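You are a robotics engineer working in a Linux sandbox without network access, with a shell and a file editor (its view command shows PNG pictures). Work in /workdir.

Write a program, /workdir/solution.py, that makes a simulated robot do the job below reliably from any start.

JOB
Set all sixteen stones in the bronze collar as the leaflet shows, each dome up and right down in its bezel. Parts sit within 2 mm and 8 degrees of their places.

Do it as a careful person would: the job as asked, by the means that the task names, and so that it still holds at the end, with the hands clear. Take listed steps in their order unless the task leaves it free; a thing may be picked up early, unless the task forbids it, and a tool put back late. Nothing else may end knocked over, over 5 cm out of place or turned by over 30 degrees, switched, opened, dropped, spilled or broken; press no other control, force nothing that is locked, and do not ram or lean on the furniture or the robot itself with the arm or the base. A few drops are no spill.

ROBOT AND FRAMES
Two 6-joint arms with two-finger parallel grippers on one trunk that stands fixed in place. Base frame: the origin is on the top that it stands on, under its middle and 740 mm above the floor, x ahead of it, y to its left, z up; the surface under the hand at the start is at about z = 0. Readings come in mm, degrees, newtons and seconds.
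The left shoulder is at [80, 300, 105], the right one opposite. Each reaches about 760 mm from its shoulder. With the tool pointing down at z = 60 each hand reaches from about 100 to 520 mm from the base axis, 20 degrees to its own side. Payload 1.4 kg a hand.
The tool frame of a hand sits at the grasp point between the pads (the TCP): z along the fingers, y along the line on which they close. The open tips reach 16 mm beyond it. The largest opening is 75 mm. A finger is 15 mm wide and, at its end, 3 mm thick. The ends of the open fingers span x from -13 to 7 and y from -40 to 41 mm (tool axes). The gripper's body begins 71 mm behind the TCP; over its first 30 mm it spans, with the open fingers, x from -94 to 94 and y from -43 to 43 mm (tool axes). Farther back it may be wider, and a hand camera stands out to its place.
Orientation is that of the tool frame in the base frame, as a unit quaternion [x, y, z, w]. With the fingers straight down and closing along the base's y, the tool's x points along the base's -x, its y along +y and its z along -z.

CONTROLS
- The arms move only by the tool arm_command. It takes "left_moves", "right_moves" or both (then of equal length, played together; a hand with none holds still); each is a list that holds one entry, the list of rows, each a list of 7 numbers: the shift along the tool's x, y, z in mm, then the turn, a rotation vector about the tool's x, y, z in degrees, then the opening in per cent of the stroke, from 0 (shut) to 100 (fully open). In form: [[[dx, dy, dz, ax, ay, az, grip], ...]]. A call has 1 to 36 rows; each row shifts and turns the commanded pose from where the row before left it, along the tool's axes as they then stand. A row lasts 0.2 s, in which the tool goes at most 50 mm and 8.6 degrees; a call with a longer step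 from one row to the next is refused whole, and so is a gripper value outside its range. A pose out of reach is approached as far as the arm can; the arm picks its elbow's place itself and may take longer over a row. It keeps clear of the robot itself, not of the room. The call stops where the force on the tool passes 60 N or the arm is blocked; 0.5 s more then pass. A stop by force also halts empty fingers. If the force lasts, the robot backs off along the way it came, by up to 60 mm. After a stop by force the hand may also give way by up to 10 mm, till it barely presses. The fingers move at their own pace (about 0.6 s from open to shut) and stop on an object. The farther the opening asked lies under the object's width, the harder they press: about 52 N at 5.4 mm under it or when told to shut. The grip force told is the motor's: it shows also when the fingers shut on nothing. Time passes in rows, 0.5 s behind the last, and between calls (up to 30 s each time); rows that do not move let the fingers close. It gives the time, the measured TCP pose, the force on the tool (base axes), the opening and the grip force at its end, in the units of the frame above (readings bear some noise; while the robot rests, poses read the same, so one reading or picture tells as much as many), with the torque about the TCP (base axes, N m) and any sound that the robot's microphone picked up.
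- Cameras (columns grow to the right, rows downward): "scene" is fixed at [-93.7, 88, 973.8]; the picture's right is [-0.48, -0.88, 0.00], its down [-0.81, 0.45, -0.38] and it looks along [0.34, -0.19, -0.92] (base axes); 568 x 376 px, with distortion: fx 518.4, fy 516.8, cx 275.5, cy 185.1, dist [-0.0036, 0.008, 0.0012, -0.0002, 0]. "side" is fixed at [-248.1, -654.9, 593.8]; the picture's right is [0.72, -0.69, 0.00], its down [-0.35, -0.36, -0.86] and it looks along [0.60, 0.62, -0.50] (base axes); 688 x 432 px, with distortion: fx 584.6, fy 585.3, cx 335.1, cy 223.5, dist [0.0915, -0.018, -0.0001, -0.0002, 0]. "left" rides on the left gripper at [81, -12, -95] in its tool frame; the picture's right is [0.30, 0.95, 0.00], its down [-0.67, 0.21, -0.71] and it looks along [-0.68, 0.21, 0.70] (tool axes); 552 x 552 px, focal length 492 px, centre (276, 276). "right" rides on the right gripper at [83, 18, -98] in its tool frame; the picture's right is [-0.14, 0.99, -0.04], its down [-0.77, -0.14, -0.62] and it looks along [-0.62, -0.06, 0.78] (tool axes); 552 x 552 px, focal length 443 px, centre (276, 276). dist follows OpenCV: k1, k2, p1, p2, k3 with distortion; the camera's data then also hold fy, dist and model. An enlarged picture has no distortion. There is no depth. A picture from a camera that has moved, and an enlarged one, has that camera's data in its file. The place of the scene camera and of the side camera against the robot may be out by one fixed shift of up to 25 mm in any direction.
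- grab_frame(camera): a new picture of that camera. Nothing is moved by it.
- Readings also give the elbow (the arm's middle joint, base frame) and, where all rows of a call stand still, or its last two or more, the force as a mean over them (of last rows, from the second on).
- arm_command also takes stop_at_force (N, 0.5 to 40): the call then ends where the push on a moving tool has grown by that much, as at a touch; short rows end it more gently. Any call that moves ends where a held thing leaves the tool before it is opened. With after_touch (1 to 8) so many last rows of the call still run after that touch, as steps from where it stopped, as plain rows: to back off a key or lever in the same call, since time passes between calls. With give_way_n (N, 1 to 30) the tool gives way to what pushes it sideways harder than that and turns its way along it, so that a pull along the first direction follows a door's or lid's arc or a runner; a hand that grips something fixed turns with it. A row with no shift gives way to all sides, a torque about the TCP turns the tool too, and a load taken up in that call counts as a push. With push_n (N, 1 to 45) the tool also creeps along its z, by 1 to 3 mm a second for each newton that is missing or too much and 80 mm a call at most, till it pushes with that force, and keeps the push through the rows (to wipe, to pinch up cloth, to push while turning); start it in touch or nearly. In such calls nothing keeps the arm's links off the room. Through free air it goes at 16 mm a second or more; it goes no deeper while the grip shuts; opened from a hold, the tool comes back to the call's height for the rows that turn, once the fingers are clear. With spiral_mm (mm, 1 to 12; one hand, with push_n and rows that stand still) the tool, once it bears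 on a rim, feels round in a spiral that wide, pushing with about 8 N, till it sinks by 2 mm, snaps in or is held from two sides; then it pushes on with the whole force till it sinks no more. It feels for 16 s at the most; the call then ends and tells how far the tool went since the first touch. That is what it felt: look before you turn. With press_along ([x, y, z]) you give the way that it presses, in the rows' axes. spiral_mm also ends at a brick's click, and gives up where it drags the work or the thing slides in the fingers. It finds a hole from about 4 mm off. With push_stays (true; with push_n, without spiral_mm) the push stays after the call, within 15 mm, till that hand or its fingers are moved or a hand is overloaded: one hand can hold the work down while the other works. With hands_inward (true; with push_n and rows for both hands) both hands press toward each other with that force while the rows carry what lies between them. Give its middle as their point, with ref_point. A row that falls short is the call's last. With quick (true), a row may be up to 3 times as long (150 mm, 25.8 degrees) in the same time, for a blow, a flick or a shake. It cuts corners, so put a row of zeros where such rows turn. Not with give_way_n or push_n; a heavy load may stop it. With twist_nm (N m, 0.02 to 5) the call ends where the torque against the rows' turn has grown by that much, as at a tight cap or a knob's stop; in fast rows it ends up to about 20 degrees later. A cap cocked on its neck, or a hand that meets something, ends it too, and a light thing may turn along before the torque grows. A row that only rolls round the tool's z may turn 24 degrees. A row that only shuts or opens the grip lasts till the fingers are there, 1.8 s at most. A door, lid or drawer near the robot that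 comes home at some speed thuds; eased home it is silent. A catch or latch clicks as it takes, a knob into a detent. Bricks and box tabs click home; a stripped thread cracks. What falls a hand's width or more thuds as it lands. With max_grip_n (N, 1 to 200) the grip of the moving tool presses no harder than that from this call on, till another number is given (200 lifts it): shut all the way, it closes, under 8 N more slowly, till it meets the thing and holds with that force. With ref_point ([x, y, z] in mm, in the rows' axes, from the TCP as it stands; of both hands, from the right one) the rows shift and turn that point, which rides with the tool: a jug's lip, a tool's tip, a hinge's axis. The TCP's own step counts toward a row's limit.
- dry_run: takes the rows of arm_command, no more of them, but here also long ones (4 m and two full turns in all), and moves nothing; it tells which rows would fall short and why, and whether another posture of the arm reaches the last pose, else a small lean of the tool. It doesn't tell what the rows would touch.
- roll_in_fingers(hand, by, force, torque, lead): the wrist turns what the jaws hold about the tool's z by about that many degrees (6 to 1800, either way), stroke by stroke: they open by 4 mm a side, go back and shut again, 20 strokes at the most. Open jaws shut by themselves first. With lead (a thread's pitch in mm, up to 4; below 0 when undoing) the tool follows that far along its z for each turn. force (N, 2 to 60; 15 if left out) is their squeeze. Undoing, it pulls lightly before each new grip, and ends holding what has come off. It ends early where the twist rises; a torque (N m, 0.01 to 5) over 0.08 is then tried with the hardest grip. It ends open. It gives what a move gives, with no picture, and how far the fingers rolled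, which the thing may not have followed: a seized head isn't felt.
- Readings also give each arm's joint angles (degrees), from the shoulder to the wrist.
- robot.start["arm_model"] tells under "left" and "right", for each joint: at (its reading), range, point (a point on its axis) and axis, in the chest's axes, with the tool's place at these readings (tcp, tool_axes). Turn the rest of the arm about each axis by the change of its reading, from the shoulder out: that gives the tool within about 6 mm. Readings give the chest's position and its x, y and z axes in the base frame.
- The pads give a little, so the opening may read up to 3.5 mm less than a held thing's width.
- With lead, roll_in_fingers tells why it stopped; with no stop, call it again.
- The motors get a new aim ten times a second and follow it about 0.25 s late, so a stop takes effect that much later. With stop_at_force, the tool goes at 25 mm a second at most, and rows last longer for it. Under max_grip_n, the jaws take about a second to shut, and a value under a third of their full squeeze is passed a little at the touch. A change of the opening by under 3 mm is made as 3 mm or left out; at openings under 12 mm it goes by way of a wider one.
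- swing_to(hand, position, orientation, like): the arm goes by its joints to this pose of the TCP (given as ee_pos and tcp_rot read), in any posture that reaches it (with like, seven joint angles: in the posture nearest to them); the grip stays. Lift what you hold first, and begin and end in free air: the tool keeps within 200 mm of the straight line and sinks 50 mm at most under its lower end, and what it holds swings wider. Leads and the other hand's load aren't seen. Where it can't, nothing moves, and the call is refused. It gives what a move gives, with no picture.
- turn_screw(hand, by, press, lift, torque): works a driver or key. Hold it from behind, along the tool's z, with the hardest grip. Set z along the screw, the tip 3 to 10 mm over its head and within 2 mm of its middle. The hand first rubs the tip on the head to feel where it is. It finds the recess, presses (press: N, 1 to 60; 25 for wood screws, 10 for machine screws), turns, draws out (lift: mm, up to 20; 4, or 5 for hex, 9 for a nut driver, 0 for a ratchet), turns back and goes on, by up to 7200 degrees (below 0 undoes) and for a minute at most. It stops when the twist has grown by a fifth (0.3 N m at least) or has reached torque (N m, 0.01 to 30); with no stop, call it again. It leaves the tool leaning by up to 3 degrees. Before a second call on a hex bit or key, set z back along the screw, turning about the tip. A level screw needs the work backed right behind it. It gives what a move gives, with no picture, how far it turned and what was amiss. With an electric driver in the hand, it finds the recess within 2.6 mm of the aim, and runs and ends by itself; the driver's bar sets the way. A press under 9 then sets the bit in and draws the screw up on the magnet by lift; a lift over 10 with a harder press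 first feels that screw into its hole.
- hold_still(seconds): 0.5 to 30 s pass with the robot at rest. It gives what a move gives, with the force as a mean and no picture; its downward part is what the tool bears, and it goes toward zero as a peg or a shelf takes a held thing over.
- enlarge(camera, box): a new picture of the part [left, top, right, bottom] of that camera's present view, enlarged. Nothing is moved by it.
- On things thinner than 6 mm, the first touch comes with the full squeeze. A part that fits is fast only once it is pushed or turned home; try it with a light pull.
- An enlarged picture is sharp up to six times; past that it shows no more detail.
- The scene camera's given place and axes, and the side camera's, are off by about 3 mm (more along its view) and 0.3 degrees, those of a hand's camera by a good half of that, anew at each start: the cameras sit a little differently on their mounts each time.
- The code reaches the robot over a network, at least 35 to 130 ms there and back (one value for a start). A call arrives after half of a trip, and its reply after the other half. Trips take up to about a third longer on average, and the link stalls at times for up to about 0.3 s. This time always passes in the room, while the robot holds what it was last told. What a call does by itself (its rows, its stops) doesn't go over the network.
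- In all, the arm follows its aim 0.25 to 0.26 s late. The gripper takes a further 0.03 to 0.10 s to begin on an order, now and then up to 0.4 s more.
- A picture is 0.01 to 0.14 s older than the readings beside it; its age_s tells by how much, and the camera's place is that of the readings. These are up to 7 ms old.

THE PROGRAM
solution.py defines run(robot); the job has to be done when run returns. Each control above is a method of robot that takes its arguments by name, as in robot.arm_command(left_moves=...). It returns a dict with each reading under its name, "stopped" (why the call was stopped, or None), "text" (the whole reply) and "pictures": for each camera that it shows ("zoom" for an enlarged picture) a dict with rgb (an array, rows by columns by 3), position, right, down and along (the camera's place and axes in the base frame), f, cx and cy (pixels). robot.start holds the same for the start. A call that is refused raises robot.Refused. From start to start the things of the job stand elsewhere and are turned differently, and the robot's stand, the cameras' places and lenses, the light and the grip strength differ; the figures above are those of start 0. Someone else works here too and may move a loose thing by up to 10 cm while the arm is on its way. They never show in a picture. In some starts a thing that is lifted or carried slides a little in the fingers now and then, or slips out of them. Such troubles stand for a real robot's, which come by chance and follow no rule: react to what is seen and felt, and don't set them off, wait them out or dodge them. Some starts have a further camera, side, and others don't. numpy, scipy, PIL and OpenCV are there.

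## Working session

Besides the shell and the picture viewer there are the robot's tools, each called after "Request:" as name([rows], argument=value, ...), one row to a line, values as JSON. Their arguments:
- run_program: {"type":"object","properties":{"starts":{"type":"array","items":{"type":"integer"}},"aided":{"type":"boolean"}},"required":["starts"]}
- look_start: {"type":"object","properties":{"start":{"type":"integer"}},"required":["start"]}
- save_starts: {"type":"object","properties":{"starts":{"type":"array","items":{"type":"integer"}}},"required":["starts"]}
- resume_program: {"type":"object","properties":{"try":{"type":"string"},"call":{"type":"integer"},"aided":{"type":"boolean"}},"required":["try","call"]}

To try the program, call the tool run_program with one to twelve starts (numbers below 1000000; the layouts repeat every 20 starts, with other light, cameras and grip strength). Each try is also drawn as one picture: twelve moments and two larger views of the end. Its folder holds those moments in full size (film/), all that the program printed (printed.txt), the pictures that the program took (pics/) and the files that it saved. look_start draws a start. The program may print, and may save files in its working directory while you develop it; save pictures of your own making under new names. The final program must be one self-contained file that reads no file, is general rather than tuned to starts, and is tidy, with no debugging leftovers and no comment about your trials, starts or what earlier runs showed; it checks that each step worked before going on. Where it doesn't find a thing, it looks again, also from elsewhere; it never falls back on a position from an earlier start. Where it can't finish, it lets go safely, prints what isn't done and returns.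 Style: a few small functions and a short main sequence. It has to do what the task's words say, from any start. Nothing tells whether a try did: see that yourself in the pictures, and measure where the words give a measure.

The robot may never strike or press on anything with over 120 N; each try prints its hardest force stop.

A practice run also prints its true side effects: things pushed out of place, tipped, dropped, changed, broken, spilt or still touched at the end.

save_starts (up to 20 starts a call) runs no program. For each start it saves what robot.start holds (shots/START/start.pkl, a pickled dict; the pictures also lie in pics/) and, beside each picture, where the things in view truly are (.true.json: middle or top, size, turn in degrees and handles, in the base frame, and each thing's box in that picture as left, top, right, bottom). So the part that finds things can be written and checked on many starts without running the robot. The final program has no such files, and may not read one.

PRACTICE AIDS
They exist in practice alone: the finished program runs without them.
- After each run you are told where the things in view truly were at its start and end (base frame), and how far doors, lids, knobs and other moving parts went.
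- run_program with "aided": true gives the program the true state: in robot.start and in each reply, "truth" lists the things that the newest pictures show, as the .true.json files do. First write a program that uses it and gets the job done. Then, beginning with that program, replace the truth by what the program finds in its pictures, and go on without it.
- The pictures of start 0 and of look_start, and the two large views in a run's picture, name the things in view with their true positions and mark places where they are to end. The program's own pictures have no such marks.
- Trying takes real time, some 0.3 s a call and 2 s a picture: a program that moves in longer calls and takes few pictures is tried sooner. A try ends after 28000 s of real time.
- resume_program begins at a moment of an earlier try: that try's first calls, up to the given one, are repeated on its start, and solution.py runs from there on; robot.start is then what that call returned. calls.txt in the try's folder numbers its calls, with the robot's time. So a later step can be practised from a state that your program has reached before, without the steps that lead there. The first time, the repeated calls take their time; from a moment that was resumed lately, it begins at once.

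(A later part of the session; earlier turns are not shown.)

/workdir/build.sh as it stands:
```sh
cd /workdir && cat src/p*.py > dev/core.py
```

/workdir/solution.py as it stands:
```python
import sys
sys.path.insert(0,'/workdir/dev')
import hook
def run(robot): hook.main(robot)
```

```bash
cd /workdir && sh build.sh && cp dev/core.py solution.py && wc solution.py && sed -n 1,420p solution.py
```

```text
 1823 11258 88045 solution.py
"""Set sixteen stones in the bronze collar as the leaflet shows.

Both arms are calibrated against the collar's outline, the leaflet is read, and each stone
is then found, stood dome up if need be, and lowered into its bezel under the hand's camera.
Lengths are in mm and angles in degrees; poses are 4 x 4 matrices.
"""
import math
from collections import Counter
from contextlib import suppress
from dataclasses import dataclass
from functools import cache, cached_property
from itertools import chain, cycle, islice, product, takewhile

import cv2
import numpy as np
from scipy import ndimage
from scipy.spatial.transform import Rotation


class Trouble(Exception):
    """A step did not work out."""


class Lost(Trouble):
    """A search of the whole bench did not turn up a stone."""


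# ---------------------------------------------------------------- geometry

X, Y, Z = 0, 1, 2
UP = np.array([0.0, 0.0, 1.0])


def pose(rotation, position):
    T = np.eye(4)
    T[:3, :3], T[:3, 3] = rotation, position
    return T


def shift(x, y, z):
    return np.array([[1, 0, 0, x], [0, 1, 0, y], [0, 0, 1, z], [0, 0, 0, 1.0]])


def turn(axis, angle):
    T, i, j = np.eye(4), (axis + 1) % 3, (axis + 2) % 3
    T[i, i] = T[j, j] = math.cos(math.radians(angle))
    T[j, i] = math.sin(math.radians(angle))
    T[i, j] = -T[j, i]
    return T


def inv(T):
    return pose(T[:3, :3].T, -T[:3, :3].T @ T[:3, 3])


def apply(T, points):
    return np.asarray(points) @ T[:3, :3].T + T[:3, 3]


def twist(T):
    """Shift and rotation vector of a pose."""
    return np.concatenate([T[:3, 3], Rotation.from_matrix(T[:3, :3]).as_rotvec(degrees=True)])


def untwist(v):
    return pose(cv2.Rodrigues(np.radians(np.asarray(v[3:6], float)))[0], v[:3])


def unit(v):
    return v / (np.linalg.norm(v, axis=-1, keepdims=True) + 1e-12)


def angle_between(a, b):
    return np.degrees(np.arccos(np.clip(unit(a) @ unit(b), -1, 1)))


def tilt(T):
    return angle_between(T[:3, Z], UP)


def distance(A, B):
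    return np.linalg.norm(A[:3, 3] - B[:3, 3])


def heading(T):
    return math.degrees(math.atan2(T[1, 0], T[0, 0]))


def lifted(points, z=0.0):
    """Points of a plane as points in space."""
    points = np.asarray(points, float)
    return np.concatenate([points, np.full(points.shape[:-1] + (1,), z)], -1)


def hull(points):
    return cv2.convexHull(np.asarray(points, np.float32))[:, 0].astype(float)


def resample(polygon, count):
    """Evenly spaced points on an anticlockwise polygon, and their outward normals."""
    polygon = np.vstack([polygon, polygon[:1]])
    arc = np.concatenate([[0], np.cumsum(np.linalg.norm(np.diff(polygon[:, :2], axis=0), axis=1))])
    at = (np.arange(count) + np.array([[0.4], [0.5], [0.6]])) * arc[-1] / count
    before, points, after = np.stack([np.interp(at, arc, column) for column in polygon.T], -1)
    return points, unit((after - before)[:, [Y, X]]) * (1, -1)


def ramp(value, zero, one):
    return np.clip((value - zero) / (one - zero), 0, 1)


def grid(*axes):
    return np.array(list(product(*axes)), float)


def box(frame, low, high):
    """An obstacle: the transform into its own axes, and its half size."""
    low, high = np.asarray(low, float), np.asarray(high, float)
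    return inv(frame @ shift(*(low + high) / 2)), (high - low) / 2


def bounds(frame, points):
    return box(frame, points.min(0), points.max(0))


def gaps(points, boxes):
    """Distance of each point from the nearest box, negative inside."""
    frames, halves = (np.array(column) for column in zip(*boxes))
    over = np.abs(frames[:, :3, :3] @ points.T + frames[:, :3, 3:]) - halves[..., None]
    return (np.sqrt(np.square(np.maximum(over, 0)).sum(1)) + np.minimum(over.max(1), 0)).min(0)


def ranges(origin, rays, boxes):
    """How far each ray goes till it meets a box."""
    nearest = np.full(len(rays), 1e4)
    for frame, half in boxes:
        walls = (np.array([[-1], [1]]) * half - apply(frame, origin))[..., None] / (frame[:3, :3] @ rays.T + 1e-9)
        enters, leaves = walls.min(0).max(0), walls.max(0).min(0)
        nearest = np.where((0 < enters) & (enters < np.minimum(leaves, nearest)), enters, nearest)
    return nearest


def jacobian(function, x, step=1e-3):
    value = function(x)
    return value, np.stack([(function(x + step * e) - value) / step for e in np.eye(len(x))], -1)


def newton_step(residual, J, weight, offset, sigma):
    """Weighted Gauss-Newton step under a prior that lies at -offset, with spread sigma."""
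    prior = 1 / np.square(sigma)
    return -np.linalg.solve(J.T @ (J * weight[:, None]) + np.diag(prior),
                            J.T @ (weight * residual) + prior * offset)


# ---------------------------------------------------------------- the parts, at scale 1

def polar(radius, angle):
    """Collar coordinates: the origin is the middle of the neck, and the collar hangs toward -y."""
    return np.stack([radius * np.sin(np.radians(angle)), -radius * np.cos(np.radians(angle))], -1)


def collar_outline():
    outer, inner = np.linspace(-96.9, 96.9, 195), np.linspace(99.8, -99.8, 101)
    return np.vstack([polar(124.84 + 4.95 * np.abs(np.cos(np.pi * outer / SCALLOP)), outer), polar(51.12, inner)])


SCALLOP = 21
COLLAR = collar_outline()
COLLAR_EDGE, COLLAR_NORMAL = map(lifted, resample(COLLAR, 520))
COLLAR_MIDDLE = np.array([0, -55.0, 0])
PAD = np.array([(-137, -140), (137, -140), (137, 34), (-137, 34)])
RIM_HEIGHT, RIM_WIDTH = 4.8, 1.5
HALF_HEIGHT, CHAMFER_WIDTH, CHAMFER_HEIGHT = 7.5, 0.84, 1.07
# Rings of a stone's dome: share of the outline, and height over the stone's middle.
DOME = ((1, 3.72), (0.95, 4.75), (0.85, 5.63), (0.7, 6.28), (0.5, 6.93), (0.25, 7.35))


class Cut:
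    """A shape of stone about its middle, with the dome toward +z; it looks the same in so many turns."""

    def __init__(self, name, outline, turns):
        self.name, self.outline, self.turns = name, hull(outline), turns
        self.waist = self.outline[self.outline[:, X] > self.outline[:, X].max() - 0.01, Y].mean()
        sides = unit(np.roll(self.outline, -1, 0) - self.outline)[:, ::-1] * (1, -1)
        mitres = sides + np.roll(sides, 1, 0)
        foot = self.outline - CHAMFER_WIDTH * mitres / (mitres * sides).sum(1, keepdims=True)
        self.body = np.vstack([lifted(foot, -HALF_HEIGHT), lifted(self.outline, CHAMFER_HEIGHT - HALF_HEIGHT)]
                              + [lifted(self.outline * share, z) for share, z in DOME])


def drop_outline(width, length):
    return np.vstack([(0, length / 2), CIRCLE * width - (0, (length - width) / 2)])


CIRCLE = polar(0.5, np.arange(0, 360, 10))
HEXAGON = Cut("hexagon", polar(9.5, np.arange(30, 360, 60)), 6)
SQUARE = Cut("square", [np.multiply(c, s) for c in ((6.95, 5.5), (5.5, 6.95)) for s in product((1, -1), (1, -1))], 4)
ROUND = Cut("cabochon", CIRCLE * 14.85, 36)
OVAL = Cut("oval", CIRCLE * (15.9, 23.9), 2)
DROP = Cut("drop", drop_outline(17.9, 25.9), 1)
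LARGE_DROP = Cut("large drop", drop_outline(22.9, 31.35), 1)

# The leaflet's steps, from the middle of each row outward: cut, radius and angle of the bezels.
STEPS = ((HEXAGON, 67, 0), (SQUARE, 67, 27), (SQUARE, 67, 54), (ROUND, 67, 81), (LARGE_DROP, 105, 0),
         (DROP, 105, 21), (DROP, 105, 42), (OVAL, 105, 63), (OVAL, 105, 84))
# Hue, its spread, and least saturation of the coloured kinds; howlite is white, the fingers' rubber dark.
KINDS = {"carnelian": (4, 17, 0.55), "amber": (42, 12, 0.56), "malachite": (128, 30, 0.33),
         "turquoise": (181, 22, 0.33), "lapis": (229, 17, 0.42), "amethyst": (273, 25, 0.32)}
HOWLITE, RUBBER = "howlite", "rubber"


# ---------------------------------------------------------------- pictures

def camera_pose(picture):
    axes = np.column_stack([picture["right"], picture["down"], picture["along"]])
    return pose(Rotation.from_matrix(axes).as_matrix(), picture["position"])


def sample(image, uv, outside=0):
    uv = (uv - 0.5).astype(np.float32)
    return cv2.remap(image, uv[..., 0], uv[..., 1], cv2.INTER_LINEAR, borderValue=outside)


class View:
    """A white-balanced picture, its camera's pose, and a mask of what is hidden in it."""

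    def __init__(self, picture, camera, white):
        self.rgb = (picture["rgb"] / white).astype(np.float32)
        self.f, self.centre = picture["f"], np.array([picture["cx"], picture["cy"]])
        self.camera = camera
        self.hidden = np.zeros(self.rgb.shape[:2], np.uint8)

    def project(self, points, camera=None):
        camera = self.camera if camera is None else camera
        local = (np.asarray(points) - camera[:3, 3]) @ camera[:3, :3]
        return local[..., :2] / np.maximum(local[..., 2:], 1) * self.f + self.centre

    def ray(self, uv):
        return unit(lifted((np.asarray(uv) - self.centre) / self.f, 1) @ self.camera[:3, :3].T)

    def at_height(self, uv, z):
        ray = self.ray(uv)
        return self.camera[:3, 3] + ray * (z - self.camera[Z, 3]) / np.minimum(ray[..., 2:], -1e-3)

    def px_per_mm(self, point):
        return self.f / max(1.0, (point - self.camera[:3, 3]) @ self.camera[:3, Z])

    def cover(self, points, margin=0):
        """Mask of a convex body, grown by a margin in pixels."""
        corners = np.clip(hull(self.project(points)), -2e4, 2e4).astype(np.int32)
        mask = cv2.fillConvexPoly(np.zeros_like(self.hidden), corners, 1)
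        return cv2.polylines(mask, [corners], True, 1, 1 + 2 * int(margin))

    def hide(self, bodies, margin):
        for body in bodies:
            self.hidden |= self.cover(body, margin * self.px_per_mm(body[0]))

    def hide_boxes(self, boxes, within=5e3, above=-1e3):
        """Hide those parts of the boxes that lie within a range of the camera and above a height."""
        rows, columns = self.hidden.shape
        rays = self.ray(grid(np.arange(0.5, 92) * rows / 92, np.arange(0.5, 92) * columns / 92)[:, ::-1])
        reach = ranges(self.camera[:3, 3], rays, boxes)
        mask = (reach < within) & (self.camera[Z, 3] + reach * rays[:, Z] > above)
        self.hidden |= cv2.resize(cv2.dilate(mask.reshape(92, 92).astype(np.uint8), None), (columns, rows))

    def shows(self, uv):
        return sample(self.hidden, uv, outside=1) == 0

    def flatten(self, image, plane, xs, ys):
        """The image as it lies on a plane; rows run along ys and columns along xs."""
        return sample(image, self.project(apply(plane, lifted(np.dstack(np.meshgrid(xs, ys))))))


# ---------------------------------------------------------------- the arms

UPPER_ARM, FOREARM, WRIST_DROP = 264.0, (245.0, 60.0), 74.0
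DOWN = turn(Y, 180)
WRIST_TO_TOOL = shift(-44, 0, -166.3) @ DOWN
# The ranges within which moves are planned, and how far a correction may go beyond them.
JOINT_LOW = np.array([-85, -75, 39, -84, 8, -114])
JOINT_HIGH = np.array([150, 105, 171, 84, 172, 114])
JOINT_SLACK = np.array([3, 3, 12, 3, 3, 3])
GREATEST_LAG = np.array([6, 6, 6, 1.5, 1.5, 1.5])
BASE_PLAY = 0.11
FRICTION_LAG = np.array([0.14, 0.18, 0.23, 0.18, 0.14, 0.17])
FORCE_LIMIT = 32
STROKE = 75.0
TIP = 16.0
# A finger from its tip up: z, least x, greatest x and thickness, in the tool's axes.
FINGER = ((16, -5, 7, 2.7), (-6, -30, 7, 7), (-50, -90, 10, 28), (-72, -90, 10, 28))


def link_frames(side, q):
    """Frames of the hand's pitch link and of the tool; side is 1 for the left arm, else -1."""
    pitch = (shift(60, 300 * side, 105) @ turn(Z, -side * q[0]) @ shift(20, 0, 0) @ turn(Y, q[1])
             @ shift(0, 0, UPPER_ARM) @ turn(Y, q[2] - 90) @ shift(FOREARM[0], 0, FOREARM[1])
             @ turn(Y, q[3] - 90) @ shift(0, 0, -WRIST_DROP))
    return pitch, pitch @ turn(X, side * (q[4] - 90)) @ turn(Z, side * q[5]) @ WRIST_TO_TOOL


def forward(side, q):
    return link_frames(side, q)[1]


def inverse(side, tool):
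    """Joint angles for a tool pose; out of reach, those of the stretched arm."""
    wrist = tool @ inv(WRIST_TO_TOOL)
    x, y, z = wrist[:3, 3] - (60, 300 * side, 105)
    swing = math.degrees(math.atan2(y, x))
    R = turn(Z, -swing) @ wrist
    pitch, lean, roll = math.atan2(R[0, 2], R[2, 2]), math.asin(-R[1, 2]), math.atan2(R[1, 0], R[1, 1])
    out, up = math.hypot(x, y) - 20 + WRIST_DROP * math.sin(pitch), z + WRIST_DROP * math.cos(pitch)
    span, fore = math.hypot(out, up), math.hypot(*FOREARM)
    rise = math.acos(np.clip((UPPER_ARM ** 2 + span ** 2 - fore ** 2) / (2 * UPPER_ARM * span), -1, 1))
    bend = math.acos(np.clip((span ** 2 - UPPER_ARM ** 2 - fore ** 2) / (2 * UPPER_ARM * fore), -1, 1))
    shoulder, elbow = math.atan2(out, up) - rise, bend + math.atan2(FOREARM[1], FOREARM[0])
    return np.degrees([-side * math.radians(swing), shoulder, elbow, pitch + math.pi - shoulder - elbow,
                       math.pi / 2 + side * lean, side * roll])


def joint_room(q):
    return min((q - JOINT_LOW).min(), (JOINT_HIGH - q).min())


def finger_bodies(width):
    """Convex pieces of the fingers and the palm, in the tool's axes."""
    bodies = [np.array([(x, sign * (width / 2 + out), z) for z, x0, x1, thick in pair
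                        for x in (x0, x1) for out in (0, thick)])
              for sign in (1, -1) for pair in zip(FINGER, FINGER[1:])]
    return bodies + [grid((-90, 5), (-45, 45), (-58, -72))]


class Arm:
    """One arm, with a model of how its true pose differs from its readings."""

    # Spread of the errors: base pose, offsets of joints 2 to 6, wrist sag, camera bracket.
    ERROR_SIGMA = np.array([4, 4, 4, 1, 1, 3, 1, 1, 3, 3, 3, 0.6, 0.6, 2.5, 2.5, 2.5, 0.25, 0.25, 0.25])

    def __init__(self, robot, hand):
        self.robot, self.hand, self.side = robot, hand, 1 if hand == "left" else -1
        self.reply = robot.start
        picture = robot.start["pictures"][hand]
        axes = Rotation.from_matrix(np.transpose(robot.start["arm_model"][hand]["tool_axes"]))
        self.aim = pose(axes.as_matrix(), self.read("ee_pos"))
        self.bracket = inv(self.aim) @ camera_pose(picture)
        self.eye = self.bracket.copy()
        self.white = np.ones(3)
        self.lens = View(picture, self.eye, self.white)
        self.errors = np.zeros(len(self.ERROR_SIGMA))
        self.play = 0.0
        self.opening = STROKE
        self.load = None
        self.rested = True
        self.mishaps = []

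    def read(self, name):
        return self.reply[f"{self.hand}_{name}"]

    def reading(self):
        return pose(Rotation.from_quat(self.read("tcp_rot")).as_matrix(), self.read("ee_pos"))

    def joints(self):
        return inverse(self.side, self.reading())

    def faults(self, q, play, errors):
        """The true base's offset, the joints' offsets and the true camera bracket."""
        sag = np.sin(np.radians([q[1] + q[2] + q[3] - 180, q[4] - 90])) * errors[11:13]
        base = shift(60, 300 * self.side, 105)
        offsets = np.array([play, *errors[6:8], *errors[8:10] - sag, errors[10]])
        return base @ untwist(errors) @ inv(base), offsets, self.bracket @ untwist(errors[13:])

    def camera_at(self, q, play=0.0, errors=None):
        base, offsets, bracket = self.faults(q, play, self.errors if errors is None else errors)
        return base @ forward(self.side, q + offsets) @ bracket

    def tool(self):
        """Where the tool truly is."""
        return self.camera_at(self.joints(), self.play) @ inv(self.eye)

    def solve(self, tool):
        """The joint readings at which the tool truly has this pose."""
        base, offsets, bracket = self.faults(inverse(self.side, tool), 0.0, self.errors)
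        q = inverse(self.side, inv(base) @ tool @ self.eye @ inv(bracket))
        return q - self.faults(q - offsets, 0.0, self.errors)[1]

    def line(self, start, goal, step):
        """Joint angles along a straight way on which the hand turns as the joints allow."""
        first, last = forward(self.side, start), forward(self.side, goal)
        count = math.ceil(max(distance(first, last) / step, np.abs(goal - start).max() / 6, 1))
        way = []
        for share in np.arange(1, count + 1) / count:
            q = start + share * (goal - start)
            tool = forward(self.side, q)
            tool[:3, 3] = first[:3, 3] + share * (last - first)[:3, 3]
            way.append(np.clip(inverse(self.side, tool), np.minimum(q, JOINT_LOW - 2), np.maximum(q, JOINT_HIGH + 2)))
        return way

    def send(self, control, rows, width, **options):
        moves = [[[*map(float, row), float(100 * min(1, width / STROKE))] for row in rows]]
        try:
            return control(**{f"{self.hand}_moves": moves}, **options)
        except self.robot.Refused as refusal:
            raise Trouble(f"a move was refused: {refusal}") from refusal

    def rehearse(self, tools, width):
        rows = [twist(inv(a) @ b) for a, b in zip([self.aim, *tools], tools)]
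        return self.send(self.robot.dry_run, rows, width)["text"]

    def can_follow(self, way, width):
        """Whether the robot's guard against touching itself lets the arm go this way."""
        tools = [forward(self.side, q) for q in way[::-math.ceil(len(way) / 36)][::-1]]
        return "fall short" not in self.rehearse(tools, width)

    def can_work_at(self, tool, width):
        """Whether that guard leaves some room to spare at this pose and above it."""
        tool = forward(self.side, self.solve(tool))
        inward = min(np.array([(60, 300 * self.side), (0, 0)]) - tool[:2, 3], key=np.linalg.norm)
        probes = [shift(*6 * unit(inward), z) @ tool for z in (-2, 30)] if np.linalg.norm(inward) < 225 else []
        return not any("no clear posture" in self.rehearse([probe], width) for probe in probes)
```

```bash
cd /workdir && sed -n 420,900p solution.py
```

```text
    def play_rows(self, rows, **options):
        before = self.joints()[0]
        self.reply = self.send(self.robot.arm_command, rows, self.opening, **options)
        self.play = np.clip(self.play + before - self.joints()[0], -BASE_PLAY, BASE_PLAY)
        self.rested = False
        if self.reply["stopped"] or "out of reach" in self.reply["text"]:
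            self.aim = self.reading()
            raise Trouble(f"a move ended early: {self.reply['stopped'] or 'out of reach'}")

    def rows_along(self, way):
        rows, last = [], self.aim
        for tool in (forward(self.side, q) for q in way):
            step = twist(inv(last) @ tool)
            parts = math.ceil(max(np.linalg.norm(step[:3]) / 48, np.linalg.norm(step[3:]) / 8.4, 1))
            stops = [untwist(step * i / parts) for i in range(parts + 1)]
            rows += [twist(inv(a) @ b) for a, b in zip(stops, stops[1:])]
            last = tool
        return rows

    def follow(self, way):
        """Move through these joint angles; half of what the soft joints leave over is made up in the next move."""
        lead = FRICTION_LAG * np.tanh(10 * (way[-1] - [self.joints(), *way][-5:][0]))
        rows, force = self.rows_along(np.array([*way, way[-1]]) + lead), np.linalg.norm(self.read("contact_force"))
        for i in range(0, len(rows), 36):
            self.play_rows(rows[i:i + 36])
        miss = twist(inv(forward(self.side, way[-1])) @ self.reading())
        self.aim = forward(self.side, way[-1] + lead) @ untwist(0.5 * np.clip(miss, -GREATEST_LAG, GREATEST_LAG))
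        if np.linalg.norm(miss[:3]) > 25 or np.linalg.norm(miss[3:]) > 7:
            raise Trouble("a move fell short")
        if np.linalg.norm(self.read("contact_force")) > max(FORCE_LIMIT, force):
            raise Trouble("the hand met something")

    def go(self, tool, step=8.0):
        goal = self.solve(tool)
        if np.any(goal < JOINT_LOW - JOINT_SLACK) or np.any(goal > JOINT_HIGH + JOINT_SLACK):
            raise Trouble("a pose is out of reach")
        self.follow(self.line(self.joints(), goal, step))

    def settle(self, tool, within):
        """Go to a pose, and again while the tool rests too far off; tell how far off it ends."""
        for _ in range(3):
            self.go(tool)
            if distance(self.tool(), tool) < within:
                break
        return distance(self.tool(), tool)

    def set_opening(self, width, force=200):
        self.opening = float(np.clip(width, 0, STROKE))
        self.play_rows(np.zeros((2, 6)), max_grip_n=force)
        return self.read("width")

    def look(self, point=None, radius=0.0):
        """A picture from the hand: all of it, or enlarged round a point."""
        if not self.rested:
            self.reply, self.rested = self.robot.hold_still(seconds=0.5), True
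        height, width = self.lens.hidden.shape
        box = [0, 0, width, height]
        if point is not None:
            self.lens.camera = self.tool() @ self.eye
            half = int(np.clip(radius * self.lens.px_per_mm(point), width / 12, min(width, height) / 2))
            u, v = np.clip(self.lens.project(point), half, (width - half, height - half))
            box = [int(u) - half, int(v) - half, int(u) + half, int(v) + half]
        picture = self.robot.enlarge(camera=self.hand, box=box)["pictures"]["zoom"]
        q = inverse(self.side, camera_pose(picture) @ inv(self.bracket))
        view = View(picture, self.camera_at(q, self.play), self.white)
        view.joints, view.play, view.tool = q, self.play, view.camera @ inv(self.eye)
        view.hide([apply(view.tool, body) for body in finger_bodies(self.read("width"))], 1.0)
        return view

    def sight(self):
        """The line of sight through the half of the picture that is free of the fingers, in the tool's axes."""
        return unit(self.eye[:3, :3] @ (0, -0.26, 1))

    def gazing(self, point, rotation, reach):
        return shift(*point) @ rotation @ shift(*-(self.eye[:3, 3] + reach * self.sight()))


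# ---------------------------------------------------------------- seeing the collar

def goldness(rgb):
    return (rgb[..., 1] - rgb[..., 2]) / (rgb[..., 1] + rgb[..., 2] + 12)


def peak_offset(values, index):
    """Sub-sample place of each row's peak."""
    rows = np.arange(len(index))
    a, b, c = (values[rows, index + i] for i in (-1, 0, 1))
    return np.clip(0.5 * (a - c) / np.minimum(a - 2 * b + c, -1e-6), -1, 1)


def edge_normals(view, points, normals, camera=None):
    """The normals of level edges, as they lie in the picture."""
    along = view.project(points + 0.1 * np.cross(UP, normals), camera) - view.project(points, camera)
    return unit(along)[:, ::-1] * (-1, 1)


def collar_edges(view, camera, scale, reach):
    """Search across the expected outline for the step from bronze to the dark pad."""
    points = COLLAR_EDGE * scale
    uv = view.project(points, camera)
    normal = edge_normals(view, points, COLLAR_NORMAL, camera)
    steps = np.arange(-reach - 5, reach + 5.1, 0.5)
    lines = uv[:, None] + normal[:, None] * steps[:, None]
    rgb, shown = sample(view.rgb, lines), view.shows(lines)
    gold, level = goldness(rgb), rgb @ (0.4, 0.6, -0.7)
    fall = -ndimage.gaussian_filter1d(level, 1.5, axis=1, order=1)[:, 10:-10]
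    inside, outside = np.s_[:, 2:-18], np.s_[:, 18:-2]
    score = fall / (np.abs(level[inside]) + 10) * shown[inside] * shown[outside]
    typical = np.percentile(gold[shown], 75) if shown.any() else 1.0
    score *= (gold[inside] - gold[outside] > 0.35 * typical) & (gold[inside] > 0.55 * typical)
    best = np.clip(score.argmax(1), 1, score.shape[1] - 2)
    found = score[np.arange(len(best)), best] > 0.02
    edge = uv + normal * (steps[best + 10] + 0.5 * peak_offset(fall, best))[:, None]
    return found, edge[found], normal[found], shown.all(1).sum()


def track_collar(view, collar, scale, reaches, doubt=30.0):
    """Refine the collar's pose in a picture; give it, its edge points and their share of those in view."""
    start, state = inv(collar) @ view.camera, np.zeros(8)
    sigma = [doubt] * 3 + [doubt / 5] * 3 + [0.3, 0.15]
    for reach in reaches:
        camera = start @ untwist(state)
        found, edge, normal, expected = collar_edges(view, camera, scale, reach)
        if found.sum() < 25:
            return collar, 0, 0.0
        points = COLLAR_EDGE[found] * scale
        wall = np.outer(((camera[:3, 3] - points) * COLLAR_NORMAL[found]).sum(1) > 0, UP)
        for _ in range(4):
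            miss, J = jacobian(lambda v: v[6] + (normal * (
                view.project(points - wall * v[7], start @ untwist(v)) - edge)).sum(1), state)
            noise = max(0.15, 1.5 * np.median(np.abs(miss)))
            weight = 1 / (noise ** 2 + (miss / 2) ** 2 + (miss / 3) ** 4 / noise ** 2)
            state = state + newton_step(miss, J, weight, state, sigma)
    count = int((np.abs(miss) < 0.8).sum())
    return view.camera @ inv(start @ untwist(state)), count, count / max(expected, 1)


def match_collar(view, plane, half, cell, shapes):
    """For each scale and yaw, how well and where the collar's shape matches on a plane."""
    xs = np.arange(-half, half, cell)
    gold = view.flatten(goldness(view.rgb) * (1 - view.hidden), plane, xs, xs)
    for scale, yaw in shapes:
        pattern = np.zeros((101, 101), np.float32)
        for polygon, sign in ((PAD, -1), (COLLAR, 1)):
            corners = apply(turn(Z, yaw), lifted(polygon))[:, :2] * scale / cell + 50
            cv2.fillPoly(pattern, [np.round(corners * 16).astype(np.int32)], sign, shift=4)
        for sign in (1, -1):
            pattern[pattern == sign] /= (pattern == sign).sum()
        _, score, _, (i, j) = cv2.minMaxLoc(cv2.matchTemplate(gold, pattern, cv2.TM_CCORR))
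        yield score, scale, plane @ shift(xs[i + 50], xs[j + 50], 0) @ turn(Z, yaw)


def best_track(view, matches):
    """Of these rough matches, the one that tracks best: pose, edge points, their share, and scale."""
    fits = [(*track_collar(view, guess, scale, (30, 20, 12, 6, 3, 3)), scale) for _, scale, guess in matches]
    return max(fits, key=lambda fit: fit[1])


def search_collar(view, scales, height):
    """Find the collar anywhere in a picture; give its pose and scale, or None."""
    matches = match_collar(view, shift(300, 0, height), 460, 4, product(scales, range(0, 360, 7)))
    collar, _, _, scale = best_track(view, sorted(matches, key=lambda match: -match[0])[:8])
    collar, count, share, _ = best_track(view, [(0, scale, collar @ turn(Z, SCALLOP * i)) for i in range(-3, 4)])
    if count < 0.6 * len(COLLAR_EDGE) or share < 0.82 or angle_between(collar[:3, Z], UP) > 12:
        return None
    return collar, scale


def fit_calibration(arms, sightings, collar, scale):
    """Fit the arms' errors and the collar's pose and scale to all sightings; give these two, and the misfit."""
    sigma = np.concatenate([[100, 100, 20, 30, 0.1]] + [Arm.ERROR_SIGMA] * len(arms))
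    prior = np.r_[collar[:2, 3], 28, heading(collar), 1, np.zeros(len(sigma) - 5)]
    x = np.concatenate([collar[:3, 3], [heading(collar), scale]] + [arm.errors for arm in arms])
    focus = shift(0, -50, 220)

    def misses(x):
        errors, result = dict(zip(arms, np.split(x[5:], len(arms)))), []
        for arm, joints, play, seen in sightings:
            camera = shift(*x[:3]) @ turn(Z, x[3]) @ pose(seen[:3, :3], seen[:3, 3] * x[4])
            model = arm.camera_at(joints, play, errors[arm])
            result.append(twist(inv(model @ focus) @ camera @ focus) / (0.4, 0.4, 0.4, 0.1, 0.1, 0.1))
        return np.concatenate(result)

    for softness in (1e3, 10, 3):
        miss, J = jacobian(misses, x)
        x = x + newton_step(miss, J, 1 / np.hypot(1, miss / softness), x - prior, sigma)
    for arm, errors in zip(arms, np.split(x[5:], len(arms))):
        arm.errors = errors
    misfit = max(np.sqrt(np.mean(misses(x) ** 2)), *(np.linalg.norm(arm.errors[:2]) / 5 for arm in arms))
    return shift(*x[:3]) @ turn(Z, x[3]), x[4], misfit


# ---------------------------------------------------------------- the bench, and ways through it

COLLAR_HEIGHT, PAD_DEPTH, TRAY_HEIGHT = 31.2, 1.5, 9.0
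BLOCK_LOW, BLOCK_HIGH = np.array([-145, -148, -COLLAR_HEIGHT]), np.array([145, 42, -PAD_DEPTH])
CARRY_HEIGHT = 88.0
# The bench stands in a corner: room that is left to the wall behind it and to the wall on its right.
WALLS = [box(np.eye(4), (660, -900, -50), (900, 900, 900)), box(np.eye(4), (-500, -900, -50), (900, -610, 900))]


@dataclass(eq=False)
class Stone:
    """A loose stone; while it is held, its pose is in the tool's axes."""
    kind: str
    cut: Cut
    pose: np.ndarray


@dataclass(eq=False)
class Bezel:
    """A place for a stone; the seat is the set stone's pose in the collar's axes."""
    kind: str
    cut: Cut
    seat: np.ndarray
    filled: bool = False


class Scene:
    """What is known of the bench; the leaflet is given a wide berth until it has been seen."""

    def __init__(self, robot):
        self.arms = [Arm(robot, "left"), Arm(robot, "right")]
        self.working = None
        self.collar, self.scale = None, 1.0
        self.leaflet = box(shift(400, 0, 0) @ turn(Y, 20), (0, -270, 0), (200, 270, 400))
        self.trays, self.stones, self.bezels = [], [], []
        self.last_handled = np.array([300.0, 0, 0])

    def table(self):
        return 0.0 if self.collar is None else self.collar[Z, 3] - COLLAR_HEIGHT * self.scale

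    def body(self, cut):
        return cut.body * self.scale

    def bodies(self):
        """The bodies of all known stones: loose, set or held."""
        places = [(stone.cut, stone.pose) for stone in self.stones]
        places += [(bezel.cut, self.collar @ bezel.seat) for bezel in self.bezels if bezel.filled]
        places += [(arm.load.cut, arm.tool() @ arm.load.pose) for arm in self.arms if arm.load]
        return [apply(place, self.body(cut)) for cut, place in places]

    def block(self):
        if self.collar is None:
            return box(np.eye(4), (90, -290, 0), (470, 230, 50))
        return box(self.collar, BLOCK_LOW * self.scale, BLOCK_HIGH * self.scale)

    def furniture(self):
        """The leaflet, the walls, the mast and the feet of the arms."""
        floor = shift(0, 0, self.table())
        feet = [box(floor @ shift(60, y, 0), (-55, -117, 0), (50, 117, 70)) for y in (300, -300)]
        mast = [box(floor, (-55, -55, 0), (55, 55, 110)), box(floor, (-90, -25, 0), (25, 25, 900))]
        return [self.leaflet, *WALLS, *mast, *feet]

    def obstacles(self, *without):
        boxes = [box(shift(0, 0, self.table()), (-500, -900, -100), (900, 900, -1)), self.block()]
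        boxes += [bounds(stone.pose, self.body(stone.cut)) for stone in self.stones if stone not in without]
        for bezel in (bezel for bezel in self.bezels if bezel not in without):
            body = bezel.cut.body
            rim = np.minimum(body + RIM_WIDTH * np.sign(body), (np.inf, np.inf, RIM_HEIGHT - HALF_HEIGHT))
            boxes.append(bounds(self.collar @ bezel.seat, (body if bezel.filled else rim) * self.scale))
        return boxes + self.trays + self.furniture()

    def ground(self, points):
        """The points, let down on the table, a tray or the block."""
        points = lifted(np.asarray(points)[:, :2], self.table() + 2)
        on_block, on_tray = gaps(points, [self.block()]) < 0, gaps(points, [self.block()] + self.trays) < 0
        height = np.where(on_block, (COLLAR_HEIGHT - PAD_DEPTH) * self.scale, TRAY_HEIGHT * on_tray)
        return points + np.outer(height - 2, UP)

    def nearest_arms(self, point):
        return sorted(self.arms, key=lambda arm: -arm.side * point[Y] - 80 * (arm is self.working))

    def misses(self, kind):
        """Whether fewer loose stones of this kind are known than are still to be set."""
        wanted = Counter(bezel.cut for bezel in self.bezels if bezel.kind == kind and not bezel.filled)
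        return bool(wanted - Counter(stone.cut for stone in self.stones if stone.kind == kind))


def finger_points():
    zs, *columns = np.array(FINGER[::-1], float).T
    levels = [(z, *(np.interp(z, zs, c) for c in columns)) for z in (16, 11, 5, -3, -14, -30, -50, -72)]
    return np.array([(x, y, z) for z, x0, x1, thick in levels for x in np.linspace(x0, x1, 4) for y in (0, thick)])


FINGER_POINTS = finger_points()


def clearance(arm, q, width, boxes):
    """The least room that the hand and its load have at these joint angles, from the boxes and the robot."""
    camera = arm.camera_at(q)
    tool, pitch = camera @ inv(arm.eye), link_frames(arm.side, q)[0]
    finger = FINGER_POINTS + (0, width / 2, 0)
    local = np.vstack([finger, finger * (1, -1, 1), (-44, 0, -100), (20, 0, -105)])
    points = np.vstack([apply(tool, local), camera[:3, 3], apply(pitch, [(0, 0, 0), (65, 0, 0), (0, 0, 74)])])
    radii = np.r_[0.06 * (TIP - local[:-2, Z]), 50, 20, 24, 45, 48, 55]
    shoulder = shift(60, 300 * arm.side, 105) @ turn(Z, -arm.side * q[0]) @ shift(20, 0, 0)
    robot = [box(shoulder, (-62, -46, -110), (36, 46, 36)),
             box(shoulder @ turn(Y, q[1]), (-34, -40, 0), (34, 40, UPPER_ARM)),
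             box(shift(60, -300 * arm.side, 0) @ turn(Z, -30 * arm.side), (-50, -60, 70), (300, 60, 500))]
    return (gaps(points, boxes + robot) - radii).min()


def free_ways(scene, arm, goal, width):
    """Joint angles along free ways to the goal: straight, over the top, or by the middle of the arm's range."""
    start, boxes = arm.joints(), scene.obstacles()
    ends = [(forward(arm.side, q), clearance(arm, q, width, boxes)) for q in (start, goal)]

    def free(q, flare):
        tool = forward(arm.side, q)
        needed = min(room - 2.5 + flare * distance(tool, end) for end, room in ends)
        return clearance(arm, q, width, boxes) > min(needed, 20 if arm.load else 14)

    def raised(q, height, over=None):
        tool = arm.camera_at(q) @ inv(arm.eye)
        tool[:3, 3] = *(tool[:2, 3] if over is None else over), max(tool[Z, 3], scene.table() + height)
        return np.clip(arm.solve(tool), JOINT_LOW, JOINT_HIGH)

    def detours():
        yield []
        for x, height in product((None, 280, 220, 340), CARRY_HEIGHT + np.array([0, 25, 60, 100])):
            middle = [] if x is None else [raised(q, height, (x, 220 * arm.side)) for q in (start, goal)]
            yield [raised(start, height), *middle, raised(goal, height)]
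            if middle:
                yield middle

    for flare, detour in ((flare, detour) for flare in (0.12, 0.03) for detour in detours()):
        stops = [start, *detour, goal]
        way = [q for a, b in zip(stops, stops[1:]) if np.abs(a - b).max() > 0.05 for q in arm.line(a, b, 25)]
        if all(free(q, flare) for q in way):
            yield way or [goal]


def parking(arm):
    return shift(250, 410 * arm.side, 170) @ turn(Z, 30 * arm.side) @ turn(Y, -15) @ DOWN


def reach_posture(scene, arm, q):
    """Go to these joint angles, with the other arm out of the way; tell whether there was a way."""
    width = max(arm.opening, arm.read("width"))
    for way in islice(free_ways(scene, arm, q, width), 12):
        if scene.working is not arm:
            travel(scene, scene.working, parking(scene.working))
            scene.working = arm
        if arm.can_follow(way, width):
            arm.follow(way)
            return True
    return False


def travel(scene, arm, tool):
    if not reach_posture(scene, arm, np.clip(arm.solve(tool), JOINT_LOW, JOINT_HIGH)):
        arm.mishaps.append(tool)
        raise Trouble("there is no free way for the hand")


GAZES = np.array([turn(Z, yaw) @ turn(Y, pitch) @ turn(X, lean) @ DOWN for yaw, pitch, lean in
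                  product(range(-180, 180, 15), range(-60, 31, 10), (-25, -12, 0, 12, 25))])


def blocked(point, sights, boxes):
    """How much of a stone at this point is hidden from each direction, from 0 to 1."""
    probes = point + sights[:, None] * np.array([12, 18, 26, 36, 50, 70, 100, 140])[:, None]
    return ramp(gaps(probes.reshape(-1, 3), boxes).reshape(len(sights), -1).min(1), 8, -4)


def aim_camera(scene, arm, point, reach, cost):
    """Bring the camera to face a point; cost rates the directions from the point to the camera."""
    boxes, now, options = scene.obstacles(), arm.joints(), []
    ratings = cost(GAZES[:, :3, :3] @ -arm.sight()) + 12 * np.abs(GAZES[:, Z, Y])
    for i in np.argsort(ratings):
        if len(options) > 7 and ratings[i] > min(option[0] for option in options):
            break
        tool = arm.gazing(point, GAZES[i], reach)
        if joint_room(inverse(arm.side, tool)) > -6:
            q = arm.solve(tool)
            if joint_room(q) > 0 and clearance(arm, q, STROKE, boxes) > 18:
                options.append((ratings[i] + 0.08 * np.abs(q - now).max(), q))
    reached = any(reach_posture(scene, arm, q) for _, q in sorted(options, key=lambda option: option[0])[:8])
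    if reached and not arm.load and arm.opening < STROKE:
        arm.set_opening(STROKE)
    return reached


def toward(direction):
    return lambda sights: angle_between(sights, np.asarray(direction, float))


# ---------------------------------------------------------------- seeing stones

CELL = 0.7
DIRECTIONS = 24
POINTS = 80
REACHES = (1.6, 1.2, 0.8, 0.48, 0.48, 0.32)


def likeness(rgb, kind, strict=0):
    """How well each pixel's colour suits a kind of stone, from 0 to 1; strict may be -1, 0 or 1."""
    hue, saturation, value = cv2.split(cv2.cvtColor(rgb, cv2.COLOR_RGB2HSV))
    if kind == HOWLITE:
        return ramp(saturation, 0.4, 0.25)
    if kind == RUBBER:
        return ramp(value / (np.percentile(value, 8) + 5), 2.0, 1.4)
    middle, spread, least = KINDS[kind]
    suits = ramp(np.abs((hue - middle + 180) % 360 - 180) / spread + 0.3 * (strict > 0), 1.2, 0.8)
    saturation *= value / (value + 4)
    if strict < 0:
        least = np.clip(np.percentile(saturation * suits, 60) + 0.14, least / 2, least)
    return suits * ramp(saturation, least - 0.08, least + 0.08)


class Sighting:
    """What a close view shows of the outline of a stone, whose polished edge mirrors what is round it."""

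    def __init__(self, view, kind, point):
        self.view, self.scale = view, view.px_per_mm(point)
        smooth, near = cv2.GaussianBlur(view.rgb, (0, 0), 1.5), 2 * int(min(0.6 * self.scale, 20)) * (kind in KINDS) + 1
        self.maybe = cv2.dilate(likeness(smooth, kind, -1), np.ones((near, near), np.uint8))
        self.like = likeness(smooth, kind, 1)
        self.contrast = 0.75 * ramp(self.like.mean(), 0.4, 0.25)
        tone = np.log(view.rgb + 20)
        self.tone = cv2.GaussianBlur(tone, (0, 0), 1.3) - 0.8 * cv2.GaussianBlur(tone, (0, 0), 5)
        grain = np.median(np.linalg.norm(np.diff(self.tone[::4], axis=1), axis=2))
        self.faint = 0.002 + 2.5 * grain

    def evidence(self, slope, inside, outside):
        return slope ** 2 / (slope ** 2 + self.faint ** 2) * (0.25 + 0.75 * inside) * (1 - self.contrast * outside)

    def outline(self, body, count):
        """Points on a body's silhouette: in the picture, their normals there, and in space."""
        uv = self.view.project(body)
        order = cv2.convexHull(uv.astype(np.float32), returnPoints=False)[:, 0]
        points, normals = resample(np.hstack([uv[order], body[order]]), count)
        return points[:, :2], normals, points[:, 2:]

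    def creases(self, body):
        """The same for a stone's edges that show inside its silhouette, and how telling each point is."""
        foot, rim, shoulder = body.reshape(len(DOME) + 2, -1, 3)[:3]
        sides, sights = unit(np.roll(rim, -1, 0) - rim), unit(self.view.camera[:3, 3] - rim)
        flat, bevel, wall = ((unit(normals) * sights).sum(1) > 0.2 for normals in
                             (rim - shoulder, np.cross(sides, rim - foot), np.cross(sides, shoulder - rim)))
        corner = ((sides * np.roll(sides, 1, 0)).sum(1) < 0.87) & wall & np.roll(wall, 1)
        rows = []
        for starts, ends, shown, weight in ((foot, np.roll(foot, -1, 0), flat & bevel, 2),
                                            (rim, np.roll(rim, -1, 0), bevel & wall, 1), (rim, shoulder, corner, 1)):
            for a, b in zip(starts[shown], ends[shown]):
                count = max(1, round(math.dist(a, b) / 0.8))
                rows += [(*a + (i + 0.5) / count * (b - a), *b, weight) for i in range(count)]
        points, ends, weights = np.split(np.reshape(rows, (-1, 7)), (3, 6), 1)
        uv = self.view.project(points)
        return uv, unit(self.view.project(ends) - uv)[:, ::-1] * (1, -1), points, weights[:, 0]

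    def cells(self, uv, normals):
        way = np.round(np.arctan2(normals[:, Y], normals[:, X]) * DIRECTIONS / (2 * np.pi)).astype(int)
        column, row = (uv / (CELL * self.scale)).astype(int).T
        return way % DIRECTIONS, row, column

    @cached_property
    def edge_map(self):
        """Coarse evidence of an outline, by the direction that it faces and by its place."""
        gx, gy = (cv2.Sobel(self.tone, -1, *order, scale=1 / 8) for order in ((1, 0), (0, 1)))
        a, b = (cv2.GaussianBlur(part.sum(2), (0, 0), 1.5)[::2, ::2] for part in (gx * gx - gy * gy, 2 * gx * gy))
        slope = np.sqrt(np.hypot(a, b))
        sharp = (slope > 0.6 * self.faint) & (self.view.hidden[::2, ::2] == 0)
        uv, angle = 2 * np.argwhere(sharp)[:, ::-1] + 0.5, np.arctan2(b, a)[sharp] / 2
        edges = np.zeros((DIRECTIONS, *(np.array(self.like.shape) / (CELL * self.scale) + 1).astype(int)), np.float32)
        for sign in (1, -1):
            normals = sign * np.column_stack([np.cos(angle), np.sin(angle)])
            inside, outside = (ndimage.map_coordinates(like, (uv + normals * out * self.scale).T[::-1], order=0)
                               for like, out in ((self.maybe, -0.8), (self.like, 0.7)))
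            np.maximum.at(edges, self.cells(uv, normals), self.evidence(slope[sharp], inside, outside))
        return (edges + ndimage.maximum_filter(edges, (3, 1, 1), mode="wrap")
                + 2 * ndimage.maximum_filter(edges, 3, mode="wrap")) / 4

    def scan(self, bodies, middle, offsets):
        """Coarse scores of each body at each offset."""
        moves = (self.view.project(middle + offsets) - self.view.project(middle)) / (CELL * self.scale)
        reach = int(np.abs(moves).max()) + 1
        padded = np.pad((255 * self.edge_map).astype(np.uint8), ((0, 0), (reach, reach), (reach, reach)))
        windows = np.lib.stride_tricks.sliding_window_view(padded, (2 * reach + 1,) * 2, (1, 2))
```

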